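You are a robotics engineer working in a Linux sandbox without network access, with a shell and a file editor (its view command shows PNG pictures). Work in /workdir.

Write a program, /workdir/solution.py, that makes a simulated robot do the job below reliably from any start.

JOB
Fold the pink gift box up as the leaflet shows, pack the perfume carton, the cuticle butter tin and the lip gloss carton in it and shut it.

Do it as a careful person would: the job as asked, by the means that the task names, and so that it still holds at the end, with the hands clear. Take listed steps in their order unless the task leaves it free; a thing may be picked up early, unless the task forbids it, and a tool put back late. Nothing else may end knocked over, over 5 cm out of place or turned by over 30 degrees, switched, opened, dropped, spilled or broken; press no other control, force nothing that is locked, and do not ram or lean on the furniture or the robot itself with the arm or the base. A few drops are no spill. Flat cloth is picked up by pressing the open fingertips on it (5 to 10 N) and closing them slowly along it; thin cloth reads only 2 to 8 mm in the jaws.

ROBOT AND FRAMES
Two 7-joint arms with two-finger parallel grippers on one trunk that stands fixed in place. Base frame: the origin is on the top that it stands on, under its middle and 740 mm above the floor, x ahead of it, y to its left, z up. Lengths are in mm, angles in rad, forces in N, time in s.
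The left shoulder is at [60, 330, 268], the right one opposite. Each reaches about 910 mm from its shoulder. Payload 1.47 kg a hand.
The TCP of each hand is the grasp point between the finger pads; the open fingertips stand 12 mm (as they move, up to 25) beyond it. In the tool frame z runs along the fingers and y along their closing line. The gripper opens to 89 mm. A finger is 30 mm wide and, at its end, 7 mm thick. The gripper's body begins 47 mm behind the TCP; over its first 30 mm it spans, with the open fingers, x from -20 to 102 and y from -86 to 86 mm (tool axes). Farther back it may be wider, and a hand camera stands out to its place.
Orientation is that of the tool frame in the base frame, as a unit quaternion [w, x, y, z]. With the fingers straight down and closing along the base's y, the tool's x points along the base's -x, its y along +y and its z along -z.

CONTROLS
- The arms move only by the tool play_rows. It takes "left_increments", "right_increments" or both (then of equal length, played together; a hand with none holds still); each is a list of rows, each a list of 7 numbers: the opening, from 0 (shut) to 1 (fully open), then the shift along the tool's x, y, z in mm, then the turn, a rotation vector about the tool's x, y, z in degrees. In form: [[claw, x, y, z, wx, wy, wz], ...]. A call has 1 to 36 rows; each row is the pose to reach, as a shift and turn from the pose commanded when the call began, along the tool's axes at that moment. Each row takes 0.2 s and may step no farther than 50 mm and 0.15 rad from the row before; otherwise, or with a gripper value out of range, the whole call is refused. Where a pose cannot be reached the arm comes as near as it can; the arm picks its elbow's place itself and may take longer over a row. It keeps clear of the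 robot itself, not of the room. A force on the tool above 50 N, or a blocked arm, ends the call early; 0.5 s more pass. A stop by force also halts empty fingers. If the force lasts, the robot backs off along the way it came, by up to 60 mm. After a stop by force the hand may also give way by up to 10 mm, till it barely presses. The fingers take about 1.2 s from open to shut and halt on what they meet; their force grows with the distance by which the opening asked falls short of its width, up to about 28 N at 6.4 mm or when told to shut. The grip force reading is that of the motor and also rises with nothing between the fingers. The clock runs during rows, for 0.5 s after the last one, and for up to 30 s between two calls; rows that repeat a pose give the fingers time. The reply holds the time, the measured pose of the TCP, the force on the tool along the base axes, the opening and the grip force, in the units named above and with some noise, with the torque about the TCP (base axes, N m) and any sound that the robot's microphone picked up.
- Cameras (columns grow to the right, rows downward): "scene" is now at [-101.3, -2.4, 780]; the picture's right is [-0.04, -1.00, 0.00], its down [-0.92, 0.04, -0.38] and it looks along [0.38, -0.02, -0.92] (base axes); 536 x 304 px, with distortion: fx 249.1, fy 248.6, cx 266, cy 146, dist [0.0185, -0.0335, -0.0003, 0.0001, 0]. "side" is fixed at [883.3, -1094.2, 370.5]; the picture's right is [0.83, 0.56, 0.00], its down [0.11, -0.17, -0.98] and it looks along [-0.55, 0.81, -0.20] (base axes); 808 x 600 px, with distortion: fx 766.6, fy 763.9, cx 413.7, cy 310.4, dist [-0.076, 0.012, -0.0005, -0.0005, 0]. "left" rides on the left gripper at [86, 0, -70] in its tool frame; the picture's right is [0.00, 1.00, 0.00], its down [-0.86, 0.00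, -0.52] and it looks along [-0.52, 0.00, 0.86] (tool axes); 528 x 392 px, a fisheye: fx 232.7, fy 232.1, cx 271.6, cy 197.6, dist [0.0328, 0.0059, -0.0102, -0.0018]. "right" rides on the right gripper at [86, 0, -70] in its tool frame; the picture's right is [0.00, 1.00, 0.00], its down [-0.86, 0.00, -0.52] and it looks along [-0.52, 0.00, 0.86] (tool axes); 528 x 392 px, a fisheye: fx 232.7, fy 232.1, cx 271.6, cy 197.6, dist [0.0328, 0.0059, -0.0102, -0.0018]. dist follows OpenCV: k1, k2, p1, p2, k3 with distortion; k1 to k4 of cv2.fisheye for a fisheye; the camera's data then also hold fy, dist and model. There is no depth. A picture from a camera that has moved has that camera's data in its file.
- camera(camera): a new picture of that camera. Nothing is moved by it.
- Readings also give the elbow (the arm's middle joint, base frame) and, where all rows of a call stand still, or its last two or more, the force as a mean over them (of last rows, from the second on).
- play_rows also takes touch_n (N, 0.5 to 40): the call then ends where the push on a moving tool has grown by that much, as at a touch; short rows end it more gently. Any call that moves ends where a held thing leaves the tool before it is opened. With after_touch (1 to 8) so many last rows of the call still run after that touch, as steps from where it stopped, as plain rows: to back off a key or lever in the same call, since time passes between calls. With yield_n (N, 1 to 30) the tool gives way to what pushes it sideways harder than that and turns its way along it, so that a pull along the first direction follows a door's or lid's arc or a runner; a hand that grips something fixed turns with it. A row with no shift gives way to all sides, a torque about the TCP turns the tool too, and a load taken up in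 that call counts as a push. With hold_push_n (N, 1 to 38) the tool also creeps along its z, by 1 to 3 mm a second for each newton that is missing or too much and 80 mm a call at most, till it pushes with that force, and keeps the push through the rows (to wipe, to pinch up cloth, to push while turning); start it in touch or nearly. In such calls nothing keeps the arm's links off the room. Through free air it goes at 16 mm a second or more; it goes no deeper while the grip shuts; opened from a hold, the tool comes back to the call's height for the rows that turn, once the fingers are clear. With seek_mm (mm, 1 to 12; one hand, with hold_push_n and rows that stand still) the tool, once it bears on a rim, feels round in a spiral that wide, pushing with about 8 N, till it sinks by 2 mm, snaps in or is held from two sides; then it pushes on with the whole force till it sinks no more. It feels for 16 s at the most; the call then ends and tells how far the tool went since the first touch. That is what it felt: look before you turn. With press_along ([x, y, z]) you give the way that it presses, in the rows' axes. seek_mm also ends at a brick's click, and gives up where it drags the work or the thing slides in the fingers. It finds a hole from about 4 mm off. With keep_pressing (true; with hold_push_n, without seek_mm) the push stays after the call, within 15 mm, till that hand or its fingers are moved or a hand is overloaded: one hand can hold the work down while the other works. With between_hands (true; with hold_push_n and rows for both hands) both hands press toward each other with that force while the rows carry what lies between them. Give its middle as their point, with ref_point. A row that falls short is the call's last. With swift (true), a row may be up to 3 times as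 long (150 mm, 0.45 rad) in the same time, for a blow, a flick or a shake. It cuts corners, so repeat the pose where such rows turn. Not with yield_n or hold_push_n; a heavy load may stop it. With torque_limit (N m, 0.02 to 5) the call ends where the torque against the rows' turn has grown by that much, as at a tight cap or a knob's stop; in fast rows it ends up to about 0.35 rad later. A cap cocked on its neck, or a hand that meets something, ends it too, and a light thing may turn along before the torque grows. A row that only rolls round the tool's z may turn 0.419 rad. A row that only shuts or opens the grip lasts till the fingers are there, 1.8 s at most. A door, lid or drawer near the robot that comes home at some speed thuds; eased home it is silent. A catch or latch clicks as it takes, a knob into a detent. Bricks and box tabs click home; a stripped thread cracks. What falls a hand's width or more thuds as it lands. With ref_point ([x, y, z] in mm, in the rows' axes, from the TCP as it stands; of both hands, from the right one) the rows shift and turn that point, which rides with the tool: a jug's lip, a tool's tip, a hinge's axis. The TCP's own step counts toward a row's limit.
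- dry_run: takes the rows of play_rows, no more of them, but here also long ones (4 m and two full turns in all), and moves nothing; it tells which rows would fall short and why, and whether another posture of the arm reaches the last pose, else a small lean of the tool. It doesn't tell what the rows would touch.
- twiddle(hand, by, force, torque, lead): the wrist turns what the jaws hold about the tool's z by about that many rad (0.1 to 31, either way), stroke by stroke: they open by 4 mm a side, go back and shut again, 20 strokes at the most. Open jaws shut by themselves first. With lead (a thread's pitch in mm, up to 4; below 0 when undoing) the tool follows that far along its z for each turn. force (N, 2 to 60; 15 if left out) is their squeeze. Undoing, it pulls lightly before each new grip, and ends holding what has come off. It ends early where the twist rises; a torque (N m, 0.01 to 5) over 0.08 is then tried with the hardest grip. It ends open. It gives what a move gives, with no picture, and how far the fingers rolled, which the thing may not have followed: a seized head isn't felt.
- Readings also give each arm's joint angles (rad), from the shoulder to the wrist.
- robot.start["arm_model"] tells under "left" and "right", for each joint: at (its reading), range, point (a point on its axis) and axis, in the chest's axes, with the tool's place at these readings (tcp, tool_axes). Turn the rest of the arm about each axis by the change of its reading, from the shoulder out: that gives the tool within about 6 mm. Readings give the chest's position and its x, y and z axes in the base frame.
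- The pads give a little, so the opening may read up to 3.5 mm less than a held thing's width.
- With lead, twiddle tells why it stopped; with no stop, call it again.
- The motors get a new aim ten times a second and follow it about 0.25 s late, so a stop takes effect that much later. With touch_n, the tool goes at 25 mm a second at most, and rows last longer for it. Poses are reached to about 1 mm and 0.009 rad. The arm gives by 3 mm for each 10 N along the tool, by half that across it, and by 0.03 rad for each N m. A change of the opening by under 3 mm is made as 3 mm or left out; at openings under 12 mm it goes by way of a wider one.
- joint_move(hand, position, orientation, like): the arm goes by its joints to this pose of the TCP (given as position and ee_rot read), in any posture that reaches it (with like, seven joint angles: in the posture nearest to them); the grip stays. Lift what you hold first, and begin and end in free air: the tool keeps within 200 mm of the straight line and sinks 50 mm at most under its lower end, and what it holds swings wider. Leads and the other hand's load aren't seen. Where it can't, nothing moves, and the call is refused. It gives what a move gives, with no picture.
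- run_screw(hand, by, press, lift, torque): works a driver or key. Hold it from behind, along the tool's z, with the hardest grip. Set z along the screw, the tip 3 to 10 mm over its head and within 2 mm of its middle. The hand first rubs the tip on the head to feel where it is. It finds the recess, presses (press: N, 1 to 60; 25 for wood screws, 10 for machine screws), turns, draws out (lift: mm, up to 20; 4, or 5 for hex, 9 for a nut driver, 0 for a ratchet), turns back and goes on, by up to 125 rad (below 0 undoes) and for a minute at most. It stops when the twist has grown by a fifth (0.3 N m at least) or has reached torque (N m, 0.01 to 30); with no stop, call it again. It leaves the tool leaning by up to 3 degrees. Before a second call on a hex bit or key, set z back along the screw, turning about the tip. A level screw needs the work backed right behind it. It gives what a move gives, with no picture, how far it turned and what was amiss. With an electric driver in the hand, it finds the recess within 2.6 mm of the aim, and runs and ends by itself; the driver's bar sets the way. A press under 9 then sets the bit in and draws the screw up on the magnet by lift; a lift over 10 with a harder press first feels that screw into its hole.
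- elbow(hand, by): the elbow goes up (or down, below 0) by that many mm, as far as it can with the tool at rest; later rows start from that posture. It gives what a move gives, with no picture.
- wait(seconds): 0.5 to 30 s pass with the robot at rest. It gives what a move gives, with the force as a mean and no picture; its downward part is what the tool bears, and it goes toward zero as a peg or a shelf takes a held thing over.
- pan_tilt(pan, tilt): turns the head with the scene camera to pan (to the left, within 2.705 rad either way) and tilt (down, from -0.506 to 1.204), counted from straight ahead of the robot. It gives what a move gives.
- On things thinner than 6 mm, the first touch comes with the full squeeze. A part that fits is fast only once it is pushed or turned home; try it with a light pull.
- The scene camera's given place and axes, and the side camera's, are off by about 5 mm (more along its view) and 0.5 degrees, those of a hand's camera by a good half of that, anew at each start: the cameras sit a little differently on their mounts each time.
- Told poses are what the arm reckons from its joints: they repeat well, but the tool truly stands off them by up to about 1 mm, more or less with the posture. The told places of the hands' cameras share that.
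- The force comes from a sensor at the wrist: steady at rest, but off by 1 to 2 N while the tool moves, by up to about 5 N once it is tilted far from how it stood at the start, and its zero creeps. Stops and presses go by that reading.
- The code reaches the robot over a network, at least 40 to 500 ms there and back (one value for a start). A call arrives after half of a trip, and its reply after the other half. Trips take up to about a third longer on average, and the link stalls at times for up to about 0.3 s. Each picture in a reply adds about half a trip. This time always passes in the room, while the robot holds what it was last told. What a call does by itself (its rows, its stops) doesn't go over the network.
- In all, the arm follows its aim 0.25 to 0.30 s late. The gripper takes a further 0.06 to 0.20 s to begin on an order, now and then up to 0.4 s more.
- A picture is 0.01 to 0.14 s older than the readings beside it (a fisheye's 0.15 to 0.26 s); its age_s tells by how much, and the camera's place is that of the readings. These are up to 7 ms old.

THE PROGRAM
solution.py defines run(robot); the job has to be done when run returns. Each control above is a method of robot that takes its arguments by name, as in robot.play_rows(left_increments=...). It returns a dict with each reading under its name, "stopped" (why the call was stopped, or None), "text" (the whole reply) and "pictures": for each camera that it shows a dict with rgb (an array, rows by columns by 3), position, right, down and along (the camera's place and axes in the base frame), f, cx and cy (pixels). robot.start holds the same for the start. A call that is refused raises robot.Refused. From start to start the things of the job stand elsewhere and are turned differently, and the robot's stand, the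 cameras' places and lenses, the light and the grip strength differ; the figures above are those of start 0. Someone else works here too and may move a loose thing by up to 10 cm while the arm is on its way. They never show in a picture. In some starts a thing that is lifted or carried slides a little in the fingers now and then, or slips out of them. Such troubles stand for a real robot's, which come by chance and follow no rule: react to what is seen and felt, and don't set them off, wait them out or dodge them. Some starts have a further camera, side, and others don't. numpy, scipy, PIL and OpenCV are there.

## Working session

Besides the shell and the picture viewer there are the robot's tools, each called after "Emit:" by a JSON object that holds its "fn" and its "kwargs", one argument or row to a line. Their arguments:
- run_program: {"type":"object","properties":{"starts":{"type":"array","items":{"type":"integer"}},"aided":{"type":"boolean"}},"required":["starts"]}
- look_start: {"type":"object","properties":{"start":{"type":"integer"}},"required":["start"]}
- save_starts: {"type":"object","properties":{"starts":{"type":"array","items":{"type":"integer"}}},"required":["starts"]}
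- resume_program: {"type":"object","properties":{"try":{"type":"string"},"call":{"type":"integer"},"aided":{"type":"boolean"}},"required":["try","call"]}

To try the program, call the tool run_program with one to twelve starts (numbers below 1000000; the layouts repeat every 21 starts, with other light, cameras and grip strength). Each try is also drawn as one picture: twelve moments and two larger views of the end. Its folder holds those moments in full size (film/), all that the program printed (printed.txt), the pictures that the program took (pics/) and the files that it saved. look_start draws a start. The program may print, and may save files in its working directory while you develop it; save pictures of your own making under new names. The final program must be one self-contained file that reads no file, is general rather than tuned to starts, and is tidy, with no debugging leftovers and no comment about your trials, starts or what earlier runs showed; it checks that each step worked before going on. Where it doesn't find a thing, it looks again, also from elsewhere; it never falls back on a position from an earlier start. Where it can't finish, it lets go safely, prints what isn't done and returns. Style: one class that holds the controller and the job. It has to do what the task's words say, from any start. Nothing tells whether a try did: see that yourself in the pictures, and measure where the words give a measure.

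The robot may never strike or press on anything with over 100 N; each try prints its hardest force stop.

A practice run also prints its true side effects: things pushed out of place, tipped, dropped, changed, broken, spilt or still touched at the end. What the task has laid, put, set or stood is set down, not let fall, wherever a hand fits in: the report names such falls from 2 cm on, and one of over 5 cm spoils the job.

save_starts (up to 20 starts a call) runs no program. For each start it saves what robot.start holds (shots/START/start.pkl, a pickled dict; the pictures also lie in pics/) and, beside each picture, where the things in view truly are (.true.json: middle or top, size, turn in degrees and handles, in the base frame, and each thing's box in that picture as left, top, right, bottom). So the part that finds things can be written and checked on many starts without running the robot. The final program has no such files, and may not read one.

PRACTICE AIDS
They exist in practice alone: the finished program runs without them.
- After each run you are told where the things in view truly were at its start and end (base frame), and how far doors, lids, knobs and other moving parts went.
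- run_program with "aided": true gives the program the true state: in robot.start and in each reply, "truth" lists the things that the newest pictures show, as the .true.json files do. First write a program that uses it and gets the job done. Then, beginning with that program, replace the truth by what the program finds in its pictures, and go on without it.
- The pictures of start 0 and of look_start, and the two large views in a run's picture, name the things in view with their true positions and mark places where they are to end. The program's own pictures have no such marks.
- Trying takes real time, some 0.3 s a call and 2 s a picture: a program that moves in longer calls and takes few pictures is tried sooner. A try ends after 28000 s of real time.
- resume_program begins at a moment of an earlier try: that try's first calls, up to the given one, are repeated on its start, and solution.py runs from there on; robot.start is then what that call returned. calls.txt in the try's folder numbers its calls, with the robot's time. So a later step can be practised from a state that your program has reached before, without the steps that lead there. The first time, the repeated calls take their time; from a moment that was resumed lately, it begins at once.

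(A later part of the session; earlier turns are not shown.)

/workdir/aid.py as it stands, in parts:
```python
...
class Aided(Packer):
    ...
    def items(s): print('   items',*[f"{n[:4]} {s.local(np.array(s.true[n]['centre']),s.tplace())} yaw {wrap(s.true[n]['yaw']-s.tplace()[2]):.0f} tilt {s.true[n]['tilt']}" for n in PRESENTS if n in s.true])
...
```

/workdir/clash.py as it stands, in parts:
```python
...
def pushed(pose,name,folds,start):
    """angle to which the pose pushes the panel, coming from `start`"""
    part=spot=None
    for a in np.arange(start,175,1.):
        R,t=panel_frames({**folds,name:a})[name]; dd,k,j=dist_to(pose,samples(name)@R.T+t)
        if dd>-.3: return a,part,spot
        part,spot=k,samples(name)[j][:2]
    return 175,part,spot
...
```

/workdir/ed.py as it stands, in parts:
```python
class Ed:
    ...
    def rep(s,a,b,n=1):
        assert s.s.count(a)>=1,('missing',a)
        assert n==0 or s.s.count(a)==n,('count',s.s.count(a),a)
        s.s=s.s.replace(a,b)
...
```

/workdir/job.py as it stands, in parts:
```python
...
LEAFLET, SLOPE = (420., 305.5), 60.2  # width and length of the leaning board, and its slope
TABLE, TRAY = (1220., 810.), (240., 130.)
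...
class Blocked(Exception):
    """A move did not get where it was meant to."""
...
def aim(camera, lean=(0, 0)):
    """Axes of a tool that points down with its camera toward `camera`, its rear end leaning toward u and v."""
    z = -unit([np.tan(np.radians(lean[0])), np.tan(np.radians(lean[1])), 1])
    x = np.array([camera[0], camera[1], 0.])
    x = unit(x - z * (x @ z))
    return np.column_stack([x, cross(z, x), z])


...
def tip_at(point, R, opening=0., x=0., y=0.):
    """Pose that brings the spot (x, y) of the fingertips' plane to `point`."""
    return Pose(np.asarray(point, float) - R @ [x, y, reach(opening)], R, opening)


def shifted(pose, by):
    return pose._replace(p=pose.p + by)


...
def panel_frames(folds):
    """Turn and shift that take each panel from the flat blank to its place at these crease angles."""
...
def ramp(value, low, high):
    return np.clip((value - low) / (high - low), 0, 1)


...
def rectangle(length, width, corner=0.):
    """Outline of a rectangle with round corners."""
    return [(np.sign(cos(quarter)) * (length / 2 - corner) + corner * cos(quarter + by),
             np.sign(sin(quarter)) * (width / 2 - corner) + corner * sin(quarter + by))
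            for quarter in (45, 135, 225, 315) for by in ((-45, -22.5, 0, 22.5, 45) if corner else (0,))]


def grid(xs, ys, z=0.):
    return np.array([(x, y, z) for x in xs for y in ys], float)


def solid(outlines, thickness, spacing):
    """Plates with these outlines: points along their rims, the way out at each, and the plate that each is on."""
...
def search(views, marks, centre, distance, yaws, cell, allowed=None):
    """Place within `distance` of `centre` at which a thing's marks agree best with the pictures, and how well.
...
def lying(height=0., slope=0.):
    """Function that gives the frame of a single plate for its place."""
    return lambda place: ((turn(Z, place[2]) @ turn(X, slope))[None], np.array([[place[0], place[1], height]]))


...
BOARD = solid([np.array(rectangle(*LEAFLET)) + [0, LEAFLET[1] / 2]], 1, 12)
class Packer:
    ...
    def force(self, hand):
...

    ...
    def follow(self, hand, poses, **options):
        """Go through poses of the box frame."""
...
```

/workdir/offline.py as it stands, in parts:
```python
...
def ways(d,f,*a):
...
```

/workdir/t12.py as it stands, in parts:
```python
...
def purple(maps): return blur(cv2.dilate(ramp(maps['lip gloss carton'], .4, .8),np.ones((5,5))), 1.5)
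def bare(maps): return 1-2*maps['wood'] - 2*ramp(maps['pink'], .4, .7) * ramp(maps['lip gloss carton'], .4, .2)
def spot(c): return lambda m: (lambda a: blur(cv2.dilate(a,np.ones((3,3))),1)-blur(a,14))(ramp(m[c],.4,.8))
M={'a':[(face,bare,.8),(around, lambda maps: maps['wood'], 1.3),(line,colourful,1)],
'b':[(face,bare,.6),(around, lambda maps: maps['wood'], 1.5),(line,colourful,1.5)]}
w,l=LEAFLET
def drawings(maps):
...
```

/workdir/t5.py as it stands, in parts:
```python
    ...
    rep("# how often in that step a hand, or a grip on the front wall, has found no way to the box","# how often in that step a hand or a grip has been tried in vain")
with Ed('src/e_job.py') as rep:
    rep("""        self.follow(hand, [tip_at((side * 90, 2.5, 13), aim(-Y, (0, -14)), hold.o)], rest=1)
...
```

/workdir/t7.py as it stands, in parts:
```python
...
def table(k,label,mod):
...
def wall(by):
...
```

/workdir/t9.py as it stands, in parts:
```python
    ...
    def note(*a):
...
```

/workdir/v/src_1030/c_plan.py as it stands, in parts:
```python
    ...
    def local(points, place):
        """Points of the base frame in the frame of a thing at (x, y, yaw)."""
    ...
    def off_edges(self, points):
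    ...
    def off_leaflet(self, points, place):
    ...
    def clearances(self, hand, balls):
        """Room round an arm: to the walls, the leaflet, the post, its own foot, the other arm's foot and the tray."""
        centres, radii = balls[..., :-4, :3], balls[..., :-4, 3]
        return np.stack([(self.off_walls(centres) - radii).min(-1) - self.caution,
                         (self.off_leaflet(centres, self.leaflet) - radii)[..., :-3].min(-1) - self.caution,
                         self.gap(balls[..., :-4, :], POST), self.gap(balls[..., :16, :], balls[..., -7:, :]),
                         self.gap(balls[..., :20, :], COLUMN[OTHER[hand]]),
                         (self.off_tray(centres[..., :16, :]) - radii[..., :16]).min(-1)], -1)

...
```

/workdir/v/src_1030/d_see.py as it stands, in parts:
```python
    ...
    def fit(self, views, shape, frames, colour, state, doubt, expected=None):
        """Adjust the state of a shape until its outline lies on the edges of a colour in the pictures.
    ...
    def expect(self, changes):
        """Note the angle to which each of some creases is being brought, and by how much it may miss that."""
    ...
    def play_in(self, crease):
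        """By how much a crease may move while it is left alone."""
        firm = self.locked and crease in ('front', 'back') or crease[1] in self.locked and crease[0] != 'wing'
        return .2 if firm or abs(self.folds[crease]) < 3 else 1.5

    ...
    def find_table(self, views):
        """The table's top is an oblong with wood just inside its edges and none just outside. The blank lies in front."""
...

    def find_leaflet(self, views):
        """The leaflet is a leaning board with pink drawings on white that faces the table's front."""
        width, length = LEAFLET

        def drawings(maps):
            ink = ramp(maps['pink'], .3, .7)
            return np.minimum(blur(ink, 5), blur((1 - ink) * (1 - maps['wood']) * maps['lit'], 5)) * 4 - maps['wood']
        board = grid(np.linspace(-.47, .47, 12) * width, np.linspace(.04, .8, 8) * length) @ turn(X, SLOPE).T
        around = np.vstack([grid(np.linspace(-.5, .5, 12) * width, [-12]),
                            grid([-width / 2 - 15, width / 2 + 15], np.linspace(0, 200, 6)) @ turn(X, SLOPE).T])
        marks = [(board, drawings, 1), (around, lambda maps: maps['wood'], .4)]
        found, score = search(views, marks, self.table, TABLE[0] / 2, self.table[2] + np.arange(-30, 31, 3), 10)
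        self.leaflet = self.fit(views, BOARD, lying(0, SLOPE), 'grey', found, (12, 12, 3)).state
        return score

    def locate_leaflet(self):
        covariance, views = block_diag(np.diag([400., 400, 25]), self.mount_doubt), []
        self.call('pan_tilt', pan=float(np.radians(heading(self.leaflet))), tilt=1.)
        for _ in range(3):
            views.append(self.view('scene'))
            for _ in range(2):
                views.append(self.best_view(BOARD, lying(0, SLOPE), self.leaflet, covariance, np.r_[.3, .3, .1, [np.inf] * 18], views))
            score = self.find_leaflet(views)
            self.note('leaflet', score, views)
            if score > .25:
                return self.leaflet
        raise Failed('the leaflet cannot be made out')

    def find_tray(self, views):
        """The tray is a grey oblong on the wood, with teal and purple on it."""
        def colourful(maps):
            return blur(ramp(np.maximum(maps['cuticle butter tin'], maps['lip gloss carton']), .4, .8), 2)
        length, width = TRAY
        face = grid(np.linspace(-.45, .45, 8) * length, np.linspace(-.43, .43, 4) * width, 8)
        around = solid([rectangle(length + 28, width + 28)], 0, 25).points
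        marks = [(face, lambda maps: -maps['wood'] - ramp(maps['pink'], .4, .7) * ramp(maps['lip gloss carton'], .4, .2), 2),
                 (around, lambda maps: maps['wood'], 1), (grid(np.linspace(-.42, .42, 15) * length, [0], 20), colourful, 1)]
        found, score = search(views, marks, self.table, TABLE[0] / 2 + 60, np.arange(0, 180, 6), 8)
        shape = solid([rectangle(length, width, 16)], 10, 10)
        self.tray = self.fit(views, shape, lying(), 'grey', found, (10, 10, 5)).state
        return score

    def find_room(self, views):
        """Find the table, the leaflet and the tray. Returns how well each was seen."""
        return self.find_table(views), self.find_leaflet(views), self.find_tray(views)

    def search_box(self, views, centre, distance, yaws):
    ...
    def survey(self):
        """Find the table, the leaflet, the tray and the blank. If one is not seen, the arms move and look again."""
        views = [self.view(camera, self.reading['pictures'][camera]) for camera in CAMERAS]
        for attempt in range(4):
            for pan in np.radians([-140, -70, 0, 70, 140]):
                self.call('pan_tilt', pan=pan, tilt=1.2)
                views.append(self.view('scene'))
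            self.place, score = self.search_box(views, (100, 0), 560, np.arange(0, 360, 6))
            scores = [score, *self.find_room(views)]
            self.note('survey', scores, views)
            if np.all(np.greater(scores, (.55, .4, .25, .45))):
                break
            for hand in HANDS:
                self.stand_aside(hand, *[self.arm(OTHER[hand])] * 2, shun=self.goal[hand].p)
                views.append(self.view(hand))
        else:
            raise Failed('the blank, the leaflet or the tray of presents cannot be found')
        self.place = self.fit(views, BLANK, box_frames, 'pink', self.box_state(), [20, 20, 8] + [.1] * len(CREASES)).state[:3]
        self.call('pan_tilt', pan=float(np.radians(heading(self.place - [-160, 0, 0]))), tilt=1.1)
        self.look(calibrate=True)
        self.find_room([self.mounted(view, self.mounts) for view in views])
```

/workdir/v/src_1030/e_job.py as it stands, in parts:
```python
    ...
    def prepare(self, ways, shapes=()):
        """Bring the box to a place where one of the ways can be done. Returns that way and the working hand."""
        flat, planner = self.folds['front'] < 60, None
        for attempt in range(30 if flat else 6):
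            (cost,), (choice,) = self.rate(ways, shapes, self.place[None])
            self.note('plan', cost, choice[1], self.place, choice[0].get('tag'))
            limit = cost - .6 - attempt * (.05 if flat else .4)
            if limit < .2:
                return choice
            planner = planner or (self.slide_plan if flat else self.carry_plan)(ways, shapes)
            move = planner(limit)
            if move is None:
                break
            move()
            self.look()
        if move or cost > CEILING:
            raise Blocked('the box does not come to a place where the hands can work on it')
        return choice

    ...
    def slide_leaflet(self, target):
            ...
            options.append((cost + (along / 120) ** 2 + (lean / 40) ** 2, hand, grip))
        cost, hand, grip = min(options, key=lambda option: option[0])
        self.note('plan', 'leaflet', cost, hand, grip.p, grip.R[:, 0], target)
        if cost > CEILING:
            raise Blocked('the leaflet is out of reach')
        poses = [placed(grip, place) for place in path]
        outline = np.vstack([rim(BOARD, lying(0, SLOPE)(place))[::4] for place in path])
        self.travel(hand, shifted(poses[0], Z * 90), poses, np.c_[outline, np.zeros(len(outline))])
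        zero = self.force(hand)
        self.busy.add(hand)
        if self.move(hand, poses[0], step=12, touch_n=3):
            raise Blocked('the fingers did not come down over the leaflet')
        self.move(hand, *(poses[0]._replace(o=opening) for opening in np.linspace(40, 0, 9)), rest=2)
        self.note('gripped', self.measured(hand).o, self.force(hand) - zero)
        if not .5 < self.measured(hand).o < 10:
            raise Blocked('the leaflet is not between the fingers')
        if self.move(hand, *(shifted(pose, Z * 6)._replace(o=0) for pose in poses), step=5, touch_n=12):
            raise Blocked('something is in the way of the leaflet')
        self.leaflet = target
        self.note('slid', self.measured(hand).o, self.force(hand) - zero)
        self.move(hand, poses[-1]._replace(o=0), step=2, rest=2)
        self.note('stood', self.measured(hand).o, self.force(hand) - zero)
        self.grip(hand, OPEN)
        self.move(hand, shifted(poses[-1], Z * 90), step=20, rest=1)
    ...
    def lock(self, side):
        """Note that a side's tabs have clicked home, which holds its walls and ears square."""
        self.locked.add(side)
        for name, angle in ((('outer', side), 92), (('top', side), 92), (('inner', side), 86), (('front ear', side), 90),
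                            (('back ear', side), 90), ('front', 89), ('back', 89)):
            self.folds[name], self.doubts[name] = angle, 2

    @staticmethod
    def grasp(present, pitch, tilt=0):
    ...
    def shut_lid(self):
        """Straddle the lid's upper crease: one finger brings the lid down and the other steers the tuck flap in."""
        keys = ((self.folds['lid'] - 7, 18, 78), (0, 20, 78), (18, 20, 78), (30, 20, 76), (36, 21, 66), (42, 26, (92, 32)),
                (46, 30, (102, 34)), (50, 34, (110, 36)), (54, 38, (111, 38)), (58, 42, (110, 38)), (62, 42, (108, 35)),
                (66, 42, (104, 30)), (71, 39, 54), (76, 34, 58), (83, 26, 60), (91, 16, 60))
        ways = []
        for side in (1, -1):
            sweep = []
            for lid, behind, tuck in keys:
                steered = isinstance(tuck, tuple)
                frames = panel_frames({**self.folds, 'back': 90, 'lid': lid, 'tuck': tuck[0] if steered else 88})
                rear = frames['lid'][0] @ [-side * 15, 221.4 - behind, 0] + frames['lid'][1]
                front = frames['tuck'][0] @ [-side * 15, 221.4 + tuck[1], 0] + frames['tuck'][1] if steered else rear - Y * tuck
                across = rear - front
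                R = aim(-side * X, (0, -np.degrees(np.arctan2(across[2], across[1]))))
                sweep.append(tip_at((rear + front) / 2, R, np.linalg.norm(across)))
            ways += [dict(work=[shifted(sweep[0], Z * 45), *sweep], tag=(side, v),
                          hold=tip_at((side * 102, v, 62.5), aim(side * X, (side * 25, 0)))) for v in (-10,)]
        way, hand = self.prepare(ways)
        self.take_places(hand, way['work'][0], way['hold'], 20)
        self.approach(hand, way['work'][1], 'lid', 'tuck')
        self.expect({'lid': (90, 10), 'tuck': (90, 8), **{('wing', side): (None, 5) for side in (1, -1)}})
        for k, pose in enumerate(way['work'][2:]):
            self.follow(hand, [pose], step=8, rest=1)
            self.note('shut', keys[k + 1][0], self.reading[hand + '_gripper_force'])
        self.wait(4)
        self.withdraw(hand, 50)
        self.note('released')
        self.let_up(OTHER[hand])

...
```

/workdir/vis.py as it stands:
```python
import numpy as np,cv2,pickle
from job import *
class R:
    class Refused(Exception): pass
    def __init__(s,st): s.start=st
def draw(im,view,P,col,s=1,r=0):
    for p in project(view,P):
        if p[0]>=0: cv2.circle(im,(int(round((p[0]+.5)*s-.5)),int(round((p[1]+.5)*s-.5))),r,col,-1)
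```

```bash
cd /workdir; export OMP_NUM_THREADS=1; cat > t13.py <<'E'
from offline import *
np.set_printoptions(precision=1,suppress=True,linewidth=200)
def show(keys):
    for lid, behind, tuck in keys:
        steered = isinstance(tuck, tuple)
        frames = panel_frames({'back': 90, 'lid': lid, 'tuck': tuck[0] if steered else 88})
        rear = frames['lid'][0] @ [0, 221.4 - behind, 0] + frames['lid'][1]
        front = frames['tuck'][0] @ [0, 221.4 + tuck[1], 0] + frames['tuck'][1] if steered else rear - Y * tuck
        across = rear - front
        tip=frames['tuck'][0] @ [0, 278, 0] + frames['tuck'][1]
        print(lid,behind,tuck,'rear',rear[1:],'front',front[1:],'o %.1f'%np.linalg.norm(across),'tilt %.0f'%np.degrees(np.arctan2(across[2], across[1])),'tip',tip[1:])
show(((-20, 18, 78), (0, 20, 78), (18, 20, 78), (30, 20, 76), (36, 21, 66), (42, 26, (92, 32)),
        (46, 30, (102, 34)), (50, 34, (110, 36)), (54, 38, (111, 38)), (58, 42, (110, 38)), (62, 42, (108, 35)),
        (66, 42, (104, 30)), (71, 39, 54), (76, 34, 58), (83, 26, 60), (91, 16, 60)))
print()
show(((54,38,(112,38)),(58,42,(113,38)),(62,42,(113,38)),(66,42,(111,36))))
E
python t13.py; for r in 086_start66 086_start67 086_start70 086_start69; do echo $r; grep -E " shut |released|pressed|  ! " runs/$r/full.txt | tail -32 | grep -A22 "shut 0" | cut -c1-170 | head -20; done
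```

```text
-20 18 78 rear [ 85.  145.2] front [  7.  145.2] o 78.0 tilt 0 tip [ 37.8 185.2]
0 20 78 rear [ 55.5 148.9] front [-22.5 148.9] o 78.0 tilt 0 tip [ -2.5 172.4]
18 20 78 rear [ 29.3 145.2] front [-48.7 145.2] o 78.0 tilt 0 tip [-33.1 149.6]
30 20 76 rear [ 13.1 138.3] front [-62.9 138.3] o 76.0 tilt 0 tip [-48.9 129.7]
36 21 66 rear [  6.2 132.9] front [-59.8 132.9] o 66.0 tilt 0 tip [-55.1 118.6]
42 26 (92, 32) rear [  2.7 123.8] front [-39.9 120.9] o 42.7 tilt 4 tip [-57.6 103.8]
46 30 (102, 34) rear [  1.5 117.3] front [-40.4 109. ] o 42.7 tilt 11 tip [-52.4  89.8]
50 34 (110, 36) rear [  1.  110.9] front [-39.7  98.3] o 42.6 tilt 17 tip [-46.7  78.9]
54 38 (111, 38) rear [  1.2 104.7] front [-41.7  89.5] o 45.5 tilt 19 tip [-46.6  71.6]
58 42 (110, 38) rear [ 1.9 98.8] front [-43.9  83. ] o 48.5 tilt 19 tip [-47.8  64.8]
62 42 (108, 35) rear [-0.4 95.1] front [-45.7  79.3] o 48.0 tilt 19 tip [-49.5  58. ]
66 42 (104, 30) rear [-2.4 91.3] front [-48.1  77.7] o 47.6 tilt 17 tip [-52.7  51.5]
71 39 54 rear [-7.3 87.2] front [-61.3  87.2] o 54.0 tilt 0 tip [-66.4  46.2]
76 34 58 rear [-13.9  83. ] front [-71.9  83. ] o 58.0 tilt 0 tip [-64.3  35.8]
83 26 60 rear [-23.6  75.5] front [-83.6  75.5] o 60.0 tilt 0 tip [-60.   21.6]
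91 16 60 rear [-34.4  64.5] front [-94.4  64.5] o 60.0 tilt 0 tip [-52.9   6.1]

54 38 (112, 38) rear [  1.2 104.7] front [-41.1  89.4] o 45.0 tilt 20 tip [-45.6  71.3]
58 42 (113, 38) rear [ 1.9 98.8] front [-42.   82.5] o 46.8 tilt 20 tip [-44.9  64.2]
62 42 (113, 38) rear [-0.4 95.1] front [-43.   75.8] o 46.8 tilt 24 tip [-44.6  57.3]
66 42 (111, 36) rear [-2.4 91.3] front [-44.8  71.1] o 46.9 tilt 25 tip [-45.8  50.5]
086_start66
#783 [2849/181] shut 0 0.5 | lid=-1 | l[ 0.  1. 20.] r[-0.  1.  1.] [ 300. -199.   90.]
#784 [2853/181] shut 18 1.1 | lid=16 | l[ 0.  0. 20.] r[-1.  1.  1.] [ 300. -199.   90.]
#785 [2855/181] shut 30 0.9 | lid=28 | l[ 0.  0. 19.] r[-1.  2.  1.] [ 300. -199.   90.]
#786 [2857/181] shut 36 1.6 | lid=33 | l[ 0.  1. 19.] r[-1.  1.  3.] [ 300. -199.   90.]
#787 [2860/181] shut 42 1.1 | tuck=91 lid=39 | l[ 1.  1. 20.] r[0. 0. 2.] [ 300. -199.   90.]
#788 [2862/181] shut 46 0.8 | tuck=100 lid=44 | l[ 1.  0. 19.] r[-0. -0.  3.] [ 300. -199.   90.]
#789 [2864/181] shut 50 0.7 | tuck=108 lid=47 | l[ 1.  0. 19.] r[-0. -1.  3.] [ 300. -199.   90.]
#790 [2867/181] shut 54 1.6 | tuck=110 lid=51 | l[ 1.  0. 19.] r[ 0. -0.  2.] [ 300. -199.   90.]
#791 [2868/181] shut 58 2.4 | tuck=107 lid=55 | l[ 1.  1. 19.] r[-1. -2.  4.] [ 300. -199.   90.]
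#792 [2871/181] shut 62 5.7 | tuck=106 lid=57 | l[ 1.  1. 19.] r[0. 1. 6.] [ 300. -199.   90.]
#793 [2873/181] shut 66 7.7 | tuck=103 front=88 | l[ 1.  0. 20.] r[ 0.  6. 16.] [ 301. -199.   90.]
#794 [2876/181] shut 71 8.6 | tuck=100 lid=58 front=85 | l[ 2.  0. 20.] r[-3.  8. 22.] [ 305. -200.   92.]
#795 [2878/181] shut 76 12.7 |  | l[ 2. -1. 21.] r[-3. 12. 29.] [ 310. -199.   95.]
#796 [2880/181]   ! stopped in row 3 (right hand): the force on the tool passed its limit at 53 N (the readings are from after the stop); the commanded pose is now the me
#869 [3071/213]* PRINT Stopped: could not bring the lid down. Not done: shut the box, tidy up.
086_start67
#728 [2768/167] shut 0 0.5 | lid=-1 | l[ 1. -0. 20.] r[-1.  1.  0.] [ 301. -198.   90.]
#729 [2771/167] shut 18 0.6 | lid=16 | l[ 2. -0. 20.] r[-0.  2. -1.] [ 301. -198.   90.]
#730 [2775/167] shut 30 1.5 | lid=27 | l[ 1. -0. 20.] r[-1.  2.  1.] [ 301. -198.   90.]
#731 [2778/167] shut 36 1.3 | lid=33 | l[ 2.  0. 21.] r[-1.  1.  2.] [ 301. -198.   90.]
#732 [2781/167] shut 42 0.8 | tuck=90 lid=40 | l[ 1. -0. 20.] r[-1. -0.  3.] [ 301. -198.   90.]
#733 [2784/167] shut 46 1.6 | tuck=100 lid=44 | l[ 2. -0. 20.] r[-0. -0.  3.] [ 301. -198.   90.]
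#734 [2787/167] shut 50 0.7 | tuck=108 lid=47 | l[ 2. -0. 20.] r[-0. -0.  3.] [ 301. -198.   90.]
#735 [2791/167] shut 54 1.3 | lid=51 | l[ 2. -0. 20.] r[ 0. -1.  3.] [ 301. -198.   90.]
#736 [2794/167] shut 58 1.1 | lid=55 | l[ 2. -0. 20.] r[ 0. -1.  2.] [ 301. -198.   90.]
#737 [2797/167] shut 62 3.1 | tuck=106 lid=57 | l[ 2. -0. 20.] r[-0.  0.  4.] [ 301. -198.   90.]
#738 [2799/167]   ! stopped in row 2 (right hand): the held thing left the tool; the commanded pose is now the measured one
#738 [2799/167] shut 66 3.1 | tuck=105 front=89 | l[ 2. -0. 20.] r[0. 2. 3.] [ 301. -198.   90.]
#739 [2803/167] shut 71 8.7 | tuck=100 lid=58 front=85 | l[ 2. -1. 19.] r[-4.  9. 21.] [ 305. -198.   92.]
#740 [2806/167] shut 76 13.5 |  | l[ 2. -2. 18.] r[-7. 12. 31.] [ 311. -198.   95.]
#741 [2809/167]   ! stopped in row 3 (right hand): the force on the tool passed its limit at 52 N (the readings are from after the stop); the commanded pose is now the me
#817 [3025/194]   ! stopped in row 1 (left hand): the force on the tool passed its limit at 50 N (the readings are from after the stop); the commanded pose is now the mea
#820 [3034/195]* PRINT Stopped: could not bring the lid down. Not done: shut the box, tidy up.
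086_start70
#846 [2864/189] shut 0 0.4 | lid=-4 | l[-0.  2. 19.] r[ 1.  1. -2.] [ 217. -101. -165.]
#847 [2867/189] shut 18 0.2 | lid=13 | l[-0.  2. 19.] r[ 1.  1. -1.] [ 217. -100. -165.]
#848 [2869/189] shut 30 1.1 | lid=25 | l[-0.  2. 19.] r[2. 1. 2.] [ 217. -100. -165.]
#849 [2871/189] shut 36 1.5 | lid=31 | l[-0.  2. 19.] r[1. 1. 2.] [ 217. -100. -165.]
#850 [2873/189] shut 42 1.6 | tuck=95 lid=37 | l[-1.  2. 19.] r[ 1. -1.  3.] [ 217. -100. -165.]
#851 [2875/189] shut 46 0.8 | tuck=106 lid=41 | l[-0.  2. 19.] r[ 0. -1.  2.] [ 217. -100. -165.]
#852 [2877/189] shut 50 1.0 | tuck=113 lid=45 | l[-0.  2. 19.] r[ 1. -2.  2.] [ 217. -100. -165.]
#853 [2880/189] shut 54 1.9 | tuck=115 lid=49 | l[-0.  2. 19.] r[-0. -1.  2.] [ 217. -100. -165.]
#854 [2883/189] shut 58 1.5 | tuck=114 lid=53 | l[-0.  2. 19.] r[-0. -2.  3.] [ 217. -100. -165.]
#855 [2886/189] shut 62 1.8 | tuck=112 lid=56 | l[-0.  1. 19.] r[ 0. -1.  4.] [ 216. -100. -165.]
#856 [2888/189] shut 66 2.0 | tuck=108 lid=60 | l[-0.  2. 19.] r[ 2. -2.  4.] [ 216. -100. -165.]
#857 [2890/189] shut 71 1.8 | tuck=105 lid=66 | l[-0.  1. 19.] r[1. 2. 0.] [ 216. -100. -165.]
#858 [2892/189] shut 76 2.0 | tuck=103 lid=72 | l[-0.  1. 19.] r[2. 2. 1.] [ 216. -100. -165.]
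#859 [2895/189] shut 83 0.6 | tuck=98 lid=81 | l[-0.  1. 19.] r[1. 1. 1.] [ 216. -100. -166.]
#860 [2897/189] shut 91 1.4 | tuck=90 front=89 lid=90 | l[-0.  1. 19.] r[1. 0. 1.] [ 216.  -99. -166.]
#862 [2904/189] released |  | l[-1.  1. 19.] r[ 1. -0. -1.] [ 216.  -99. -166.]
#883 [2948/194] pressed 61.32486757270877 | lid=91 tuck=88 back=91 | l[ 0. -0.  1.] r[ 4.  3. 11.] [ 216.  -99. -165.]
086_start69
#735 [2594/137] shut 0 0.1 | lid=-4 back=91 | l[ 1. -1. 21.] r[-0.  0.  0.] [ 260. -100.  135.]
#736 [2598/137] shut 18 0.9 | lid=13 | l[ 1. -1. 22.] r[-0.  0.  0.] [ 260. -100.  135.]
#737 [2601/137] shut 30 1.3 | lid=25 | l[ 1. -1. 21.] r[-1.  1.  2.] [ 260. -100.  135.]
#738 [2603/137] shut 36 0.9 | lid=31 | l[ 1. -1. 21.] r[-1.  0.  3.] [ 260. -100.  135.]
#739 [2605/137] shut 42 1.0 | tuck=95 lid=37 | l[ 1. -1. 21.] r[-0. -1.  4.] [ 260. -100.  135.]
#740 [2608/137] shut 46 1.0 | tuck=106 lid=41 | l[ 1. -1. 21.] r[ 1. -1.  4.] [ 260. -100.  135.]
#741 [2611/137] shut 50 0.9 | tuck=113 lid=45 | l[ 1. -1. 21.] r[ 1. -2.  4.] [ 260. -100.  135.]
#742 [2614/137] shut 54 0.8 | lid=50 | l[ 1. -1. 21.] r[-0. -2.  4.] [ 260. -100.  135.]
#743 [2618/137] shut 58 2.3 | lid=53 | l[ 1. -1. 21.] r[ 0. -2.  5.] [ 260. -100.  135.]
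#744 [2620/137] shut 62 1.7 | tuck=112 lid=57 | l[ 1. -1. 21.] r[ 0. -2.  5.] [ 260. -100.  135.]
#745 [2623/137] shut 66 1.4 | tuck=108 lid=61 | l[ 1. -1. 21.] r[-0. -2.  5.] [ 260. -100.  135.]
#746 [2627/137] shut 71 1.4 | tuck=105 lid=67 | l[ 2. -1. 21.] r[0. 2. 2.] [ 260. -100.  135.]
#747 [2630/137] shut 76 1.0 | tuck=102 lid=73 | l[ 2. -1. 21.] r[-0.  1.  2.] [ 260. -100.  135.]
#748 [2632/137] shut 83 0.9 | tuck=98 lid=81 | l[ 2. -1. 21.] r[0. 0. 2.] [ 260. -100.  135.]
#749 [2635/137] shut 91 1.4 | tuck=90 lid=90 | l[ 2. -1. 21.] r[1. 1. 3.] [ 260. -100.  135.]
#751 [2645/137] released |  | l[ 1. -1. 20.] r[-0. -1.  0.] [ 260. -100.  135.]
#766 [2690/141] pressed 61.72486757270876 | lid=91 tuck=88 | l[ 1. -1.  0.] r[-2.  3. 11.] [ 260. -100.  135.]
```

```bash
cd /workdir; for r in 086_start66 086_start67; do echo $r; awk -F'[# ]' '$2>=740' runs/$r/full.txt | grep -vE " view | shut [0-9]" | tail -32 | cut -c1-200; done
```

```text
086_start66
#810 [2910/184] square right [ 1.7 -1.   0.   2.9 -0.   1.4  0.1] [1.525, -0.946, 0.201, 2.904, -0.194, 1.41, 0.307] |  | l[0. 1. 2.] r[-0.  0.  0.] [ 327. -200.  100.]
#815 [2920/187] look 4 0.75 [ 327. -200.  100.] err u-0.0 v-0.7 y+0.6 lid=34+1 tuck=86-4 w+=88+1 fe-=90-6 be-=90-5 w-=88+2
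#815 [2920/187] STEP bring the lid down
#815 [2920/187] 595.2 right [ 327.7 -199.9  100.6] (1, -10)
#815 [2924/191] carry 0.4 [ 260. -260.   90.]
#819 [2937/191] square right [ 0.5 -0.2  0.   2.6 -0.3  0.7 -1. ] [0.656, -0.161, -0.126, 2.588, -0.019, 0.716, -1.208] | tuck=84 lid=74 front=89 w-=89 | l[0. 1. 3.] r[-1. -0.  2.] [ 338. -200.   97.]
#821 [2939/191]*  confirm right 0.30 70 err u-0.6 v+6.9 y+2.0 lid=75-40 fe-=90-6 be-=90-5
#821 [2939/191]* PRINT Trying again to bring the lid down: the box is not where it was
#825 [2946/192] look 1 0.78 [ 344. -198.   94.] err u+1.2 v-0.1 y-0.2 lid=43-5 fe-=90-6 be-=90-5
#825 [2946/192] STEP bring the lid down
#825 [2946/192] 796.4 right [ 344.  -196.8   93.8] (1, -10)
#825 [2949/196] carry 0.9 [300. -40.  90.]
#828 [2958/196]*  confirm right 0.25 88 err u+0.2 v-24.0 y-4.4 lid=61-23 tuck=89-5 fe-=90-6 be-=90-5
#828 [2958/196]* PRINT Trying again to bring the lid down: the box is not where it was
#833 [2968/197] look 2 0.80 [ 318. -204.  100.] err u+0.4 v-1.9 y-0.9 fe-=90-6 be-=90-5
#833 [2968/197] STEP bring the lid down
#833 [2968/197] 19.5 right [ 319.8 -203.2   99.1] (1, -10)
#833 [2972/201] carry 0.4 [300. -40.  90.]
#836 [2980/201]*  confirm right 0.22 81 err u-0.4 v-23.3 y-5.1 lid=58-15 tuck=92-7 fe-=90-6 be-=90-5
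#845 [3002/203] look 2 0.85 [ 276. -218.  112.] err u+0.3 v-1.0 y-0.9 fe-=90-6 be-=90-5
#845 [3002/203] 12.1 left [ 276.8 -217.3  111.1] (-1, -10)
#845 [3002/203] carry 0.4 [300. -40.  90.]
#848 [3009/203]*  confirm right 0.25 75 err u-0.1 v-23.0 y-5.1 lid=51-8 tuck=96-11 fe-=90-6 be-=90-5
#850 [3016/203]* PRINT Trying again to bring the lid down: something is in the way of the right hand
#855 [3030/206] look 2 0.87 [ 249. -244.  120.] err u-0.8 v-0.1 y-0.3 front=90-2 back=90+1 fe-=90-6 be-=90-5
#855 [3030/206] STEP bring the lid down
#855 [3030/206] 3.3 right [ 249.5 -244.7  119.7] (1, -10)
#855 [3034/210] carry 0.5 [300. -40.  90.]
#859 [3049/210]*  confirm left 0.26 15 err u+0.3 v-25.6 y-5.3 lid=61-20 tuck=89-4 fe-=90-6 be-=90-5
#861 [3053/210]* PRINT Trying again to bring the lid down: something is in the way of the left hand
#869 [3071/213] look 2 0.83 [ 222. -264.  127.] err u-0.4 v-1.6 y+0.1 front=90-4 back=90-1 fe-=90-6 be-=90-5
#869 [3071/213]* PRINT Stopped: could not bring the lid down. Not done: shut the box, tidy up.
086_start67
#760 [2866/175]* PRINT Trying again to bring the lid down: the box is not where it was
#764 [2874/175] square right [ 0.5 -0.6  0.   2.5 -0.2  1.3 -2. ] [0.562, -0.581, -0.117, 2.496, -0.075, 1.232, -2.128] | tuck=84 lid=44 | l[-0. -0.  1.] r[0. 0. 0.] [ 341. -160.  104.]
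#766 [2876/175] look 1 0.76 [ 341. -160.  104.] err u-1.3 v+0.4 y-0.0 lid=44-5 fe-=90-6 be-=90-5
#766 [2876/175] STEP bring the lid down
#766 [2876/175] 516.9 left [ 340.9 -161.4  464. ] (-1, -10)
#766 [2880/179] carry 1.1 [ 260. -220.  420.]
#769 [2888/179]*  confirm right 0.25 91 err u-0.3 v-25.1 y-3.6 lid=64-25 tuck=87-3 fe-=90-6 be-=90-5
#769 [2888/179]* PRINT Trying again to bring the lid down: the box is not where it was
#772 [2894/180] look 1 0.74 [ 316. -169.  109.] err u-0.8 v+0.8 y+0.2 fe-=90-6 be-=90-5
#772 [2894/180] STEP bring the lid down
#772 [2894/180] 363.9 left [ 315.5 -170.   469.2] (-1, -10)
#772 [2897/183] carry 0.4 [ 260. -220.  420.]
#775 [2905/183]*  confirm right 0.21 80 err u-0.7 v-25.5 y-5.3 lid=60-18 tuck=90-7 fe-=90-6 be-=90-5
#785 [2930/185] look 2 0.87 [ 237. -231.  119.] err u-1.0 v-0.7 y-0.7 fe-=90-6 be-=90-5
#785 [2930/185] 2.7 right [ 238.1 -231.5  478.3] (1, -10)
#785 [2930/185] carry 0.4 [ 260. -280.  450.]
#788 [2938/185]*  confirm right 0.24 92 err u-0.6 v-23.8 y-4.2 lid=58-18 tuck=92-8 fe-=90-6 be-=90-5
#798 [2966/187] look 2 0.78 [ 199. -265.  130.] err u-0.1 v-1.4 y-0.7 fe-=90-6 be-=90-5
#798 [2966/187] 11.4 right [ 200.1 -264.2  489.3] (1, -10)
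#798 [2967/187] carry 0.6 [ 260. -280.  450.]
#803 [2983/187]*  confirm left 0.00 29 err u-10.2 v-11.3 y-9.7 lid=35+8 tuck=109-24 fe-=90-6 be-=90-5
#805 [2987/187]* PRINT Trying again to bring the lid down: something is in the way of the left hand
#808 [2995/188] square left [ 1.1  0.1  0.   2.1  0.1  0.9 -2.4] [0.99, 0.059, 0.11, 2.075, 0.096, 0.853, -2.447] | tuck=86 front=90 lid=35 | l[ 1. -0.  1.] r[-0.  0.  0.] [ 185. -266.  139.]
#813 [3004/190] look 2 0.73 [ 185. -266.  139.] err u+0.3 v-2.7 y-0.1 front=90-1 back=90-4 lid=35+4 fe-=90-6 be-=90-5
#813 [3004/190] STEP bring the lid down
#813 [3004/190] 29.8 left [ 186.5 -263.8  498.9] (1, -10)
#813 [3007/194] carry 0.7 [ 260. -280.  450.]
#816 [3022/194]*  confirm left 0.17 36 err u+32.6 v-7.1 y+8.8 back=90-4 lid=29+9 tuck=103-19 fe-=90-6 be-=90-5
#817 [3025/194]   ! stopped in row 1 (left hand): the force on the tool passed its limit at 50 N (the readings are from after the stop); the commanded pose is now the mea
#817 [3025/194]* PRINT Trying again to bring the lid down: stopped in row 1 (left hand): the force on the tool passed its limit at 50 N (the readings are from after the stop); the commanded pose is no
#820 [3034/195] look 1 0.70 [ 208. -276.  138.] err u+1.0 v-2.9 y+0.2 back=90-3 lid=35+5 fe-=90-6 be-=90-5
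#820 [3034/195]* PRINT Stopped: could not bring the lid down. Not done: shut the box, tidy up.
```

```bash
cd /workdir; export OMP_NUM_THREADS=1; cat > /tmp/e1.py <<'E'
from ed import Ed
with Ed('src/d_see.py') as rep:
    rep('''    def find_leaflet(self, views):
        """The leaflet is a leaning board with pink drawings on white that faces the table's front."""''','''    def find_leaflet(self, views):
        """The leaflet is a leaning board with pink drawings on white. It stands back from the table's front and faces it."""''')
    rep('''        found, score = search(views, marks, self.table, TABLE[0] / 2, self.table[2] + np.arange(-30, 31, 3), 10)
        self.leaflet = self.fit(views, BOARD, lying(0, SLOPE), 'grey', found, (12, 12, 3)).state
        return score
''','''        found, score = search(views, marks, self.table, TABLE[0] / 2, self.table[2] + np.arange(-30, 31, 3), 10,
                              lambda spots: (self.off_edges(spots) > 190) & (self.local(spots, self.table)[..., 1] > -100))
        return self.fit(views, BOARD, lying(0, SLOPE), 'grey', found, (12, 12, 3)), score
''')
    rep('''            score = self.find_leaflet(views)
            self.note('leaflet', score, views)
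            if score > .25:
                return self.leaflet
''','''            fit = max(self.fit(views, BOARD, lying(0, SLOPE), 'grey', self.leaflet, (20, 20, 5)), self.find_leaflet(views)[0],
                      key=lambda fit: fit.share)
            if fit.share > .35:
                self.leaflet = fit.state
                self.note('leaflet', fit.share, views)
                return self.leaflet
            self.note('leaflet', fit.share, views)
''')
    rep('''        length, width = TRAY
        face =''','''
        def bare(maps):
            return 1 - 2 * maps['wood'] - 2 * ramp(maps['pink'], .4, .7) * ramp(maps['lip gloss carton'], .4, .2)
        length, width = TRAY
        face =''')
    rep('''        marks = [(face, lambda maps: -maps['wood'] - ramp(maps['pink'], .4, .7) * ramp(maps['lip gloss carton'], .4, .2), 2),
                 (around, lambda maps: maps['wood'], 1), (grid(np.linspace(-.42, .42, 15) * length, [0], 20), colourful, 1)]
        found, score = search(views, marks, self.table, TABLE[0] / 2 + 60, np.arange(0, 180, 6), 8)
        shape = solid([rectangle(length, width, 16)], 10, 10)
        self.tray = self.fit(views, shape, lying(), 'grey', found, (10, 10, 5)).state
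        return score
''','''        marks = [(face, bare, .8), (around, lambda maps: maps['wood'], 1.3),
                 (grid(np.linspace(-.42, .42, 15) * length, [0], 20), colourful, 1)]
        found, score = search(views, marks, self.table, TABLE[0] / 2 + 60, np.arange(0, 180, 6), 8,
                              lambda spots: self.off_edges(spots) > 50)
        return self.fit(views, solid([rectangle(length, width, 16)], 10, 10), lying(), 'grey', found, (10, 10, 5)), score
''')
    rep('''        return self.find_table(views), self.find_leaflet(views), self.find_tray(views)
''','''        score = self.find_table(views)
        fits, scores = zip(self.find_leaflet(views), self.find_tray(views))
        self.leaflet, self.tray = (fit.state for fit in fits)
        return score, *scores
''')
    rep('''np.greater(scores, (.55, .4, .25, .45))''','''np.greater(scores, (.55, .4, .6 - .07 * attempt, 1.95 - .12 * attempt))''')
with Ed('src/c_plan.py') as rep:
    rep('''        centres, radii = balls[..., :-4, :3], balls[..., :-4, 3]
''','''        centres, radii = balls[..., :-4, :3], balls[..., :-4, 3]
        slack = np.r_[np.zeros(radii.shape[-1] - 3), 45, 45, 45]  # The balls round the shoulder are larger than it is.
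''')
    rep('''(self.off_leaflet(centres, self.leaflet) - radii)[..., :-3].min(-1) - self.caution''','''(self.off_leaflet(centres, self.leaflet) - radii + slack).min(-1) - self.caution''')
with Ed('src/e_job.py') as rep:
    rep('''            limit = cost - .6 - attempt * (.05 if flat else .4)
            if limit < .2:
                return choice
            planner = planner or (self.slide_plan if flat else self.carry_plan)(ways, shapes)
            move = planner(limit)
            if move is None:
''','''            limit, move = cost - .6 - attempt * (.05 if flat else .4), None
            if limit > .2 and self.folds['lid'] < 15:  # A lid that has begun to come down leaves no grip on the front wall.
                planner = planner or (self.slide_plan if flat else self.carry_plan)(ways, shapes)
                move = planner(limit)
            if move is None:
''')
    rep('''        self.locked.add(side)
        for name, angle in ((('outer', side), 92), (('top', side), 92), (('inner', side), 86), (('front ear', side), 90),
                            (('back ear', side), 90), ('front', 89), ('back', 89)):
            self.folds[name], self.doubts[name] = angle, 2
''','''        self.locked.add(side)
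        parts = {'outer': 92, 'top': 92, 'inner': 86, 'front ear': 90, 'back ear': 90}
        square = {'front': 89, 'back': 89, **{(part, end): angle for part, angle in parts.items() for end in self.locked}}
        self.folds.update(square)
        self.doubts.update(dict.fromkeys(square, 1))
''')
    rep('''        keys = ((self.folds['lid'] - 7, 18, 78), (0, 20, 78), (18, 20, 78), (30, 20, 76), (36, 21, 66), (42, 26, (92, 32)),
                (46, 30, (102, 34)), (50, 34, (110, 36)), (54, 38, (111, 38)), (58, 42, (110, 38)), (62, 42, (108, 35)),
                (66, 42, (104, 30)), (71, 39, 54), (76, 34, 58), (83, 26, 60), (91, 16, 60))
''','''        # The lid's angle, how far from the crease it is pushed, and the opening, or the flap's angle and where it is pushed.
        keys = ((0, 20, 78), (18, 20, 78), (30, 20, 76), (36, 21, 66), (42, 26, (92, 32)), (46, 30, (102, 34)),
                (50, 34, (110, 36)), (54, 38, (112, 38)), (58, 42, (115, 38)), (62, 42, (115, 38)), (66, 42, (112, 36)),
                (71, 39, (104, 32)), (76, 34, 56), (83, 26, 60), (91, 16, 60))
        keys = [(self.folds['lid'] - 12, 18, 84), *(key for key in keys if key[0] > min(self.folds['lid'], 45))]
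''')
    rep('''            ways += [dict(work=[shifted(sweep[0], Z * 45), *sweep], tag=(side, v),
                          hold=tip_at((side * 102, v, 62.5), aim(side * X, (side * 25, 0)))) for v in (-10,)]
''','''            sweep[1:] = [shifted(pose, Y * 2 * self.tried['lid']) for pose in sweep[1:]]
            ways.append(dict(work=[shifted(sweep[0], Z * 45), *sweep], tag=side,
                             hold=tip_at((side * 102, -10, 62.5), aim(side * X, (side * 25, 0)))))
''')
    rep('''        for k, pose in enumerate(way['work'][2:]):
            self.follow(hand, [pose], step=8, rest=1)
''','''        zero = self.force(hand)
        for k, pose in enumerate(way['work'][2:]):
            if np.linalg.norm(self.force(hand) - zero) > 11:
                self.tried['lid'] += 1
                self.expect({'lid': (40, 25)})
                raise Blocked('the tuck flap has landed on the front wall')
            self.follow(hand, [pose], step=8, rest=1)
''')
with Ed('src/d_see.py') as rep:
    rep("return .2 if firm or abs(self.folds[crease]) < 3 else 1.5","return .05 if firm else .2 if abs(self.folds[crease]) < 3 else 1.5")
E
python /tmp/e1.py; python build.py; cat >> t13.py <<'E'
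print()
show(((50, 34, (110, 36)), (54, 38, (112, 38)), (58, 42, (115, 38)), (62, 42, (115, 38)), (66, 42, (112, 36)),(71, 39, (104, 32)), (76, 34, 56), (83, 26, 60)))
E
python t13.py | tail -8; for x in 70:765:785 81:790:806 74:112:130 81:158:166; do IFS=: read a b c <<< $x; echo == $a; awk -F'[# ]' -v b=$b -v c=$c '$2>=b && $2<=c' runs/086_start$a/full.txt | grep -v " view " | cut -c1-260; done
```

```text
50 34 (110, 36) rear [  1.  110.9] front [-39.7  98.3] o 42.6 tilt 17 tip [-46.7  78.9]
54 38 (112, 38) rear [  1.2 104.7] front [-41.1  89.4] o 45.0 tilt 20 tip [-45.6  71.3]
58 42 (115, 38) rear [ 1.9 98.8] front [-40.7  82.3] o 45.6 tilt 21 tip [-42.9  63.8]
62 42 (115, 38) rear [-0.4 95.1] front [-41.7  75.6] o 45.6 tilt 25 tip [-42.6  57.1]
66 42 (112, 36) rear [-2.4 91.3] front [-44.1  71. ] o 46.4 tilt 26 tip [-44.8  50.5]
71 39 (104, 32) rear [-7.3 87.2] front [-49.   66.7] o 46.4 tilt 26 tip [-51.1  42.2]
76 34 56 rear [-13.9  83. ] front [-69.9  83. ] o 56.0 tilt 0 tip [-64.3  35.8]
83 26 60 rear [-23.6  75.5] front [-83.6  75.5] o 60.0 tilt 0 tip [-60.   21.6]
== 70
#771 [2637/171] square right [ 0.7  0.5  0.   1.4 -0.1  1.6 -1.1] [0.555, 0.525, 0.082, 1.447, 0.009, 1.597, -1.136] | w+=89 | l[-1. -0.  1.] r[-1.  1. -1.] [242. -78. -14.]
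#773 [2640/172] look 2 0.81 [242. -78. -14.] err u-0.1 v-1.2 y+0.3 lid=-17+0 tuck=82-5 t+=88+4 i+=91-5 w+=89-2 fe-=90-4 be-=90-3
#773 [2640/172] STEP fold a wing of the lid
#773 [2640/172] 61.8 right [241.6 -79.2 -13.7] None
#773 [2644/176] carry 0.9 [ 260. -280.   90.]
#773 [2644/176] route left 1.6
#774 [2651/176]*   ! left hand out of reach, approached as far as the arm can: row 14 (row 14: the arm would meet the other arm; short by 6.0 mm and 0.087 rad)
#774 [2651/176]* PRINT Trying again to fold a wing of the lid: the left hand fell short
#776 [2654/176]*   ! left hand out of reach, approached as far as the arm can: row 1 (row 1: the arm would meet the other arm; short by 11.0 mm and 0.0 rad)
#777 [2655/177] look 1 0.80 [242. -78. -14.] err u+0.0 v-2.5 y-0.7 tuck=82-5 t+=88+4 i+=91-5 w+=89-3 fe-=90-4 be-=90-3
#777 [2655/177] STEP fold a wing of the lid
#777 [2655/177] 65.8 right [241.4 -80.4 -14.7] None
#777 [2659/180] carry 1.0 [ 260. -280.   90.]
#781 [2673/181] square left [ 1.2  0.3  0.   2.  -0.2  0.8 -2.1] [1.075, 0.309, 0.08, 2.011, -0.031, 0.822, -2.222] |  | l[-0. -0.  1.] r[-1. -0. -1.] [242. -78. -14.]
#782 [2674/181]*  confirm left 0.29 20 err u+0.1 v+1.5 y-0.8 tuck=82-5 t+=88+4 i+=91-5 w+=89-3 fe-=90-4 be-=90-3
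== 81
#796 [2757/201] square right [ 0.7  0.5  0.   1.5 -0.1  1.6 -1.1] [0.595, 0.508, 0.037, 1.473, 0.024, 1.585, -1.148] | w+=91 | l[ 0.  0. -0.] r[-0.  1. -0.] [242. -79. -15.]
#798 [2760/202] look 2 0.76 [242. -79. -15.] err u-1.6 v+0.5 y+0.9 lid=-18-3 tuck=83-2 o+=90-3 w+=91-3 fe-=90-4 be-=90-4
#798 [2760/202] STEP fold a wing of the lid
#798 [2760/202] 67.0 right [240.6 -78.1 -14.1] None
#798 [2766/205] carry 0.9 [ 260. -280.   90.]
#799 [2776/206]*   ! left hand out of reach, approached as far as the arm can: row 23 (row 23: the arm would meet the robot's body; short by 11.0 mm and 0.122 rad)
#799 [2776/206]* PRINT Trying again to fold a wing of the lid: the left hand fell short
#800 [2777/206]*   ! left hand out of reach, approached as far as the arm can: row 1 (row 1: the arm would meet the other arm; short by 38.0 mm and 0.0 rad)
#802 [2779/206] look 1 0.76 [242. -79. -15.] err u+0.3 v-2.7 y+0.4 lid=-18-3 o+=90-3 w+=91-3 fe-=90-4 be-=90-4
#802 [2779/206] STEP fold a wing of the lid
#802 [2780/207] 67.2 right [241.6 -81.7 -14.6] None
#802 [2783/210] carry 1.0 [ 260. -280.   90.]
#805 [2796/210] square left [ 1.1  0.5  0.   2.   0.5  0.9 -2.6] [1.405, 0.321, -0.269, 2.007, 0.108, 0.822, -2.325] |  | l[ 0.  0. -0.] r[ 0.  1. -0.] [242. -79. -15.]
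== 74
#122 [387/25] look 1 0.91 [241. 139. 129.] err u-0.3 v-1.5 y+0.0 
#122 [387/25] 147.9 right [242.4 139.7 129. ] (-1, array([-1., -0., -0.]))
#122 [388/26] drag 0.2 right [0. 0. 0.] [ 38.3 -92.4   0. ] 0
#122 [389/27] route left 2.3
#123 [394/27]*   ! left hand out of reach, approached as far as the arm can: row 18 (row 18: the arm would meet the other arm; short by 16.0 mm and 0.017 rad)
#123 [394/27]* PRINT Trying again to fold the front wall up: the left hand fell short
#128 [404/28] square right [ 1.  -0.9  0.   2.9  0.8  0.9  2. ] [0.777, -0.817, 0.213, 2.883, 0.583, 0.78, 2.164] |  | l[0. 0. 0.] r[-0.  0.  0.] [241. 139. 129.]
#130 [406/28] look 1 0.82 [241. 139. 129.] err u+0.8 v-0.5 y+0.0 
#130 [406/28] STEP fold the front wall up
#130 [406/28] 151.1 right [240.8 139.9 129. ] (-1, array([-1., -0., -0.]))
#130 [417/37] drag 2.2 right [0. 0. 0.] [ 38.3 -92.4   0. ] 0
== 81
#159 [506/35] look 3 0.83 [391. -30. 144.] err u-0.5 v-1.0 y-0.2 front=83-0 fe+=-1+0 fe-=-1-1
#159 [506/35] STEP bend the tuck flap
#159 [506/35] 14.6 right [392.  -29.5 143.8] (-45, array([-0., -1., -0.]), -15)
#159 [522/50] carry 0.1 [440.  20. 165.]
#163 [549/51]* route right inf
#163 [549/51]* PRINT Trying again to bend the tuck flap: there is no free way for the right hand
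#165 [552/52] look 1 0.86 [391. -30. 144.] err u+0.3 v-0.1 y-0.3 
#165 [552/52] STEP bend the tuck flap
#165 [553/52] 18.3 right [390.8 -29.7 143.7] (-45, array([-0., -1., -0.]), -15)
#165 [565/61] carry 0.8 [460.  20. 150.]
```

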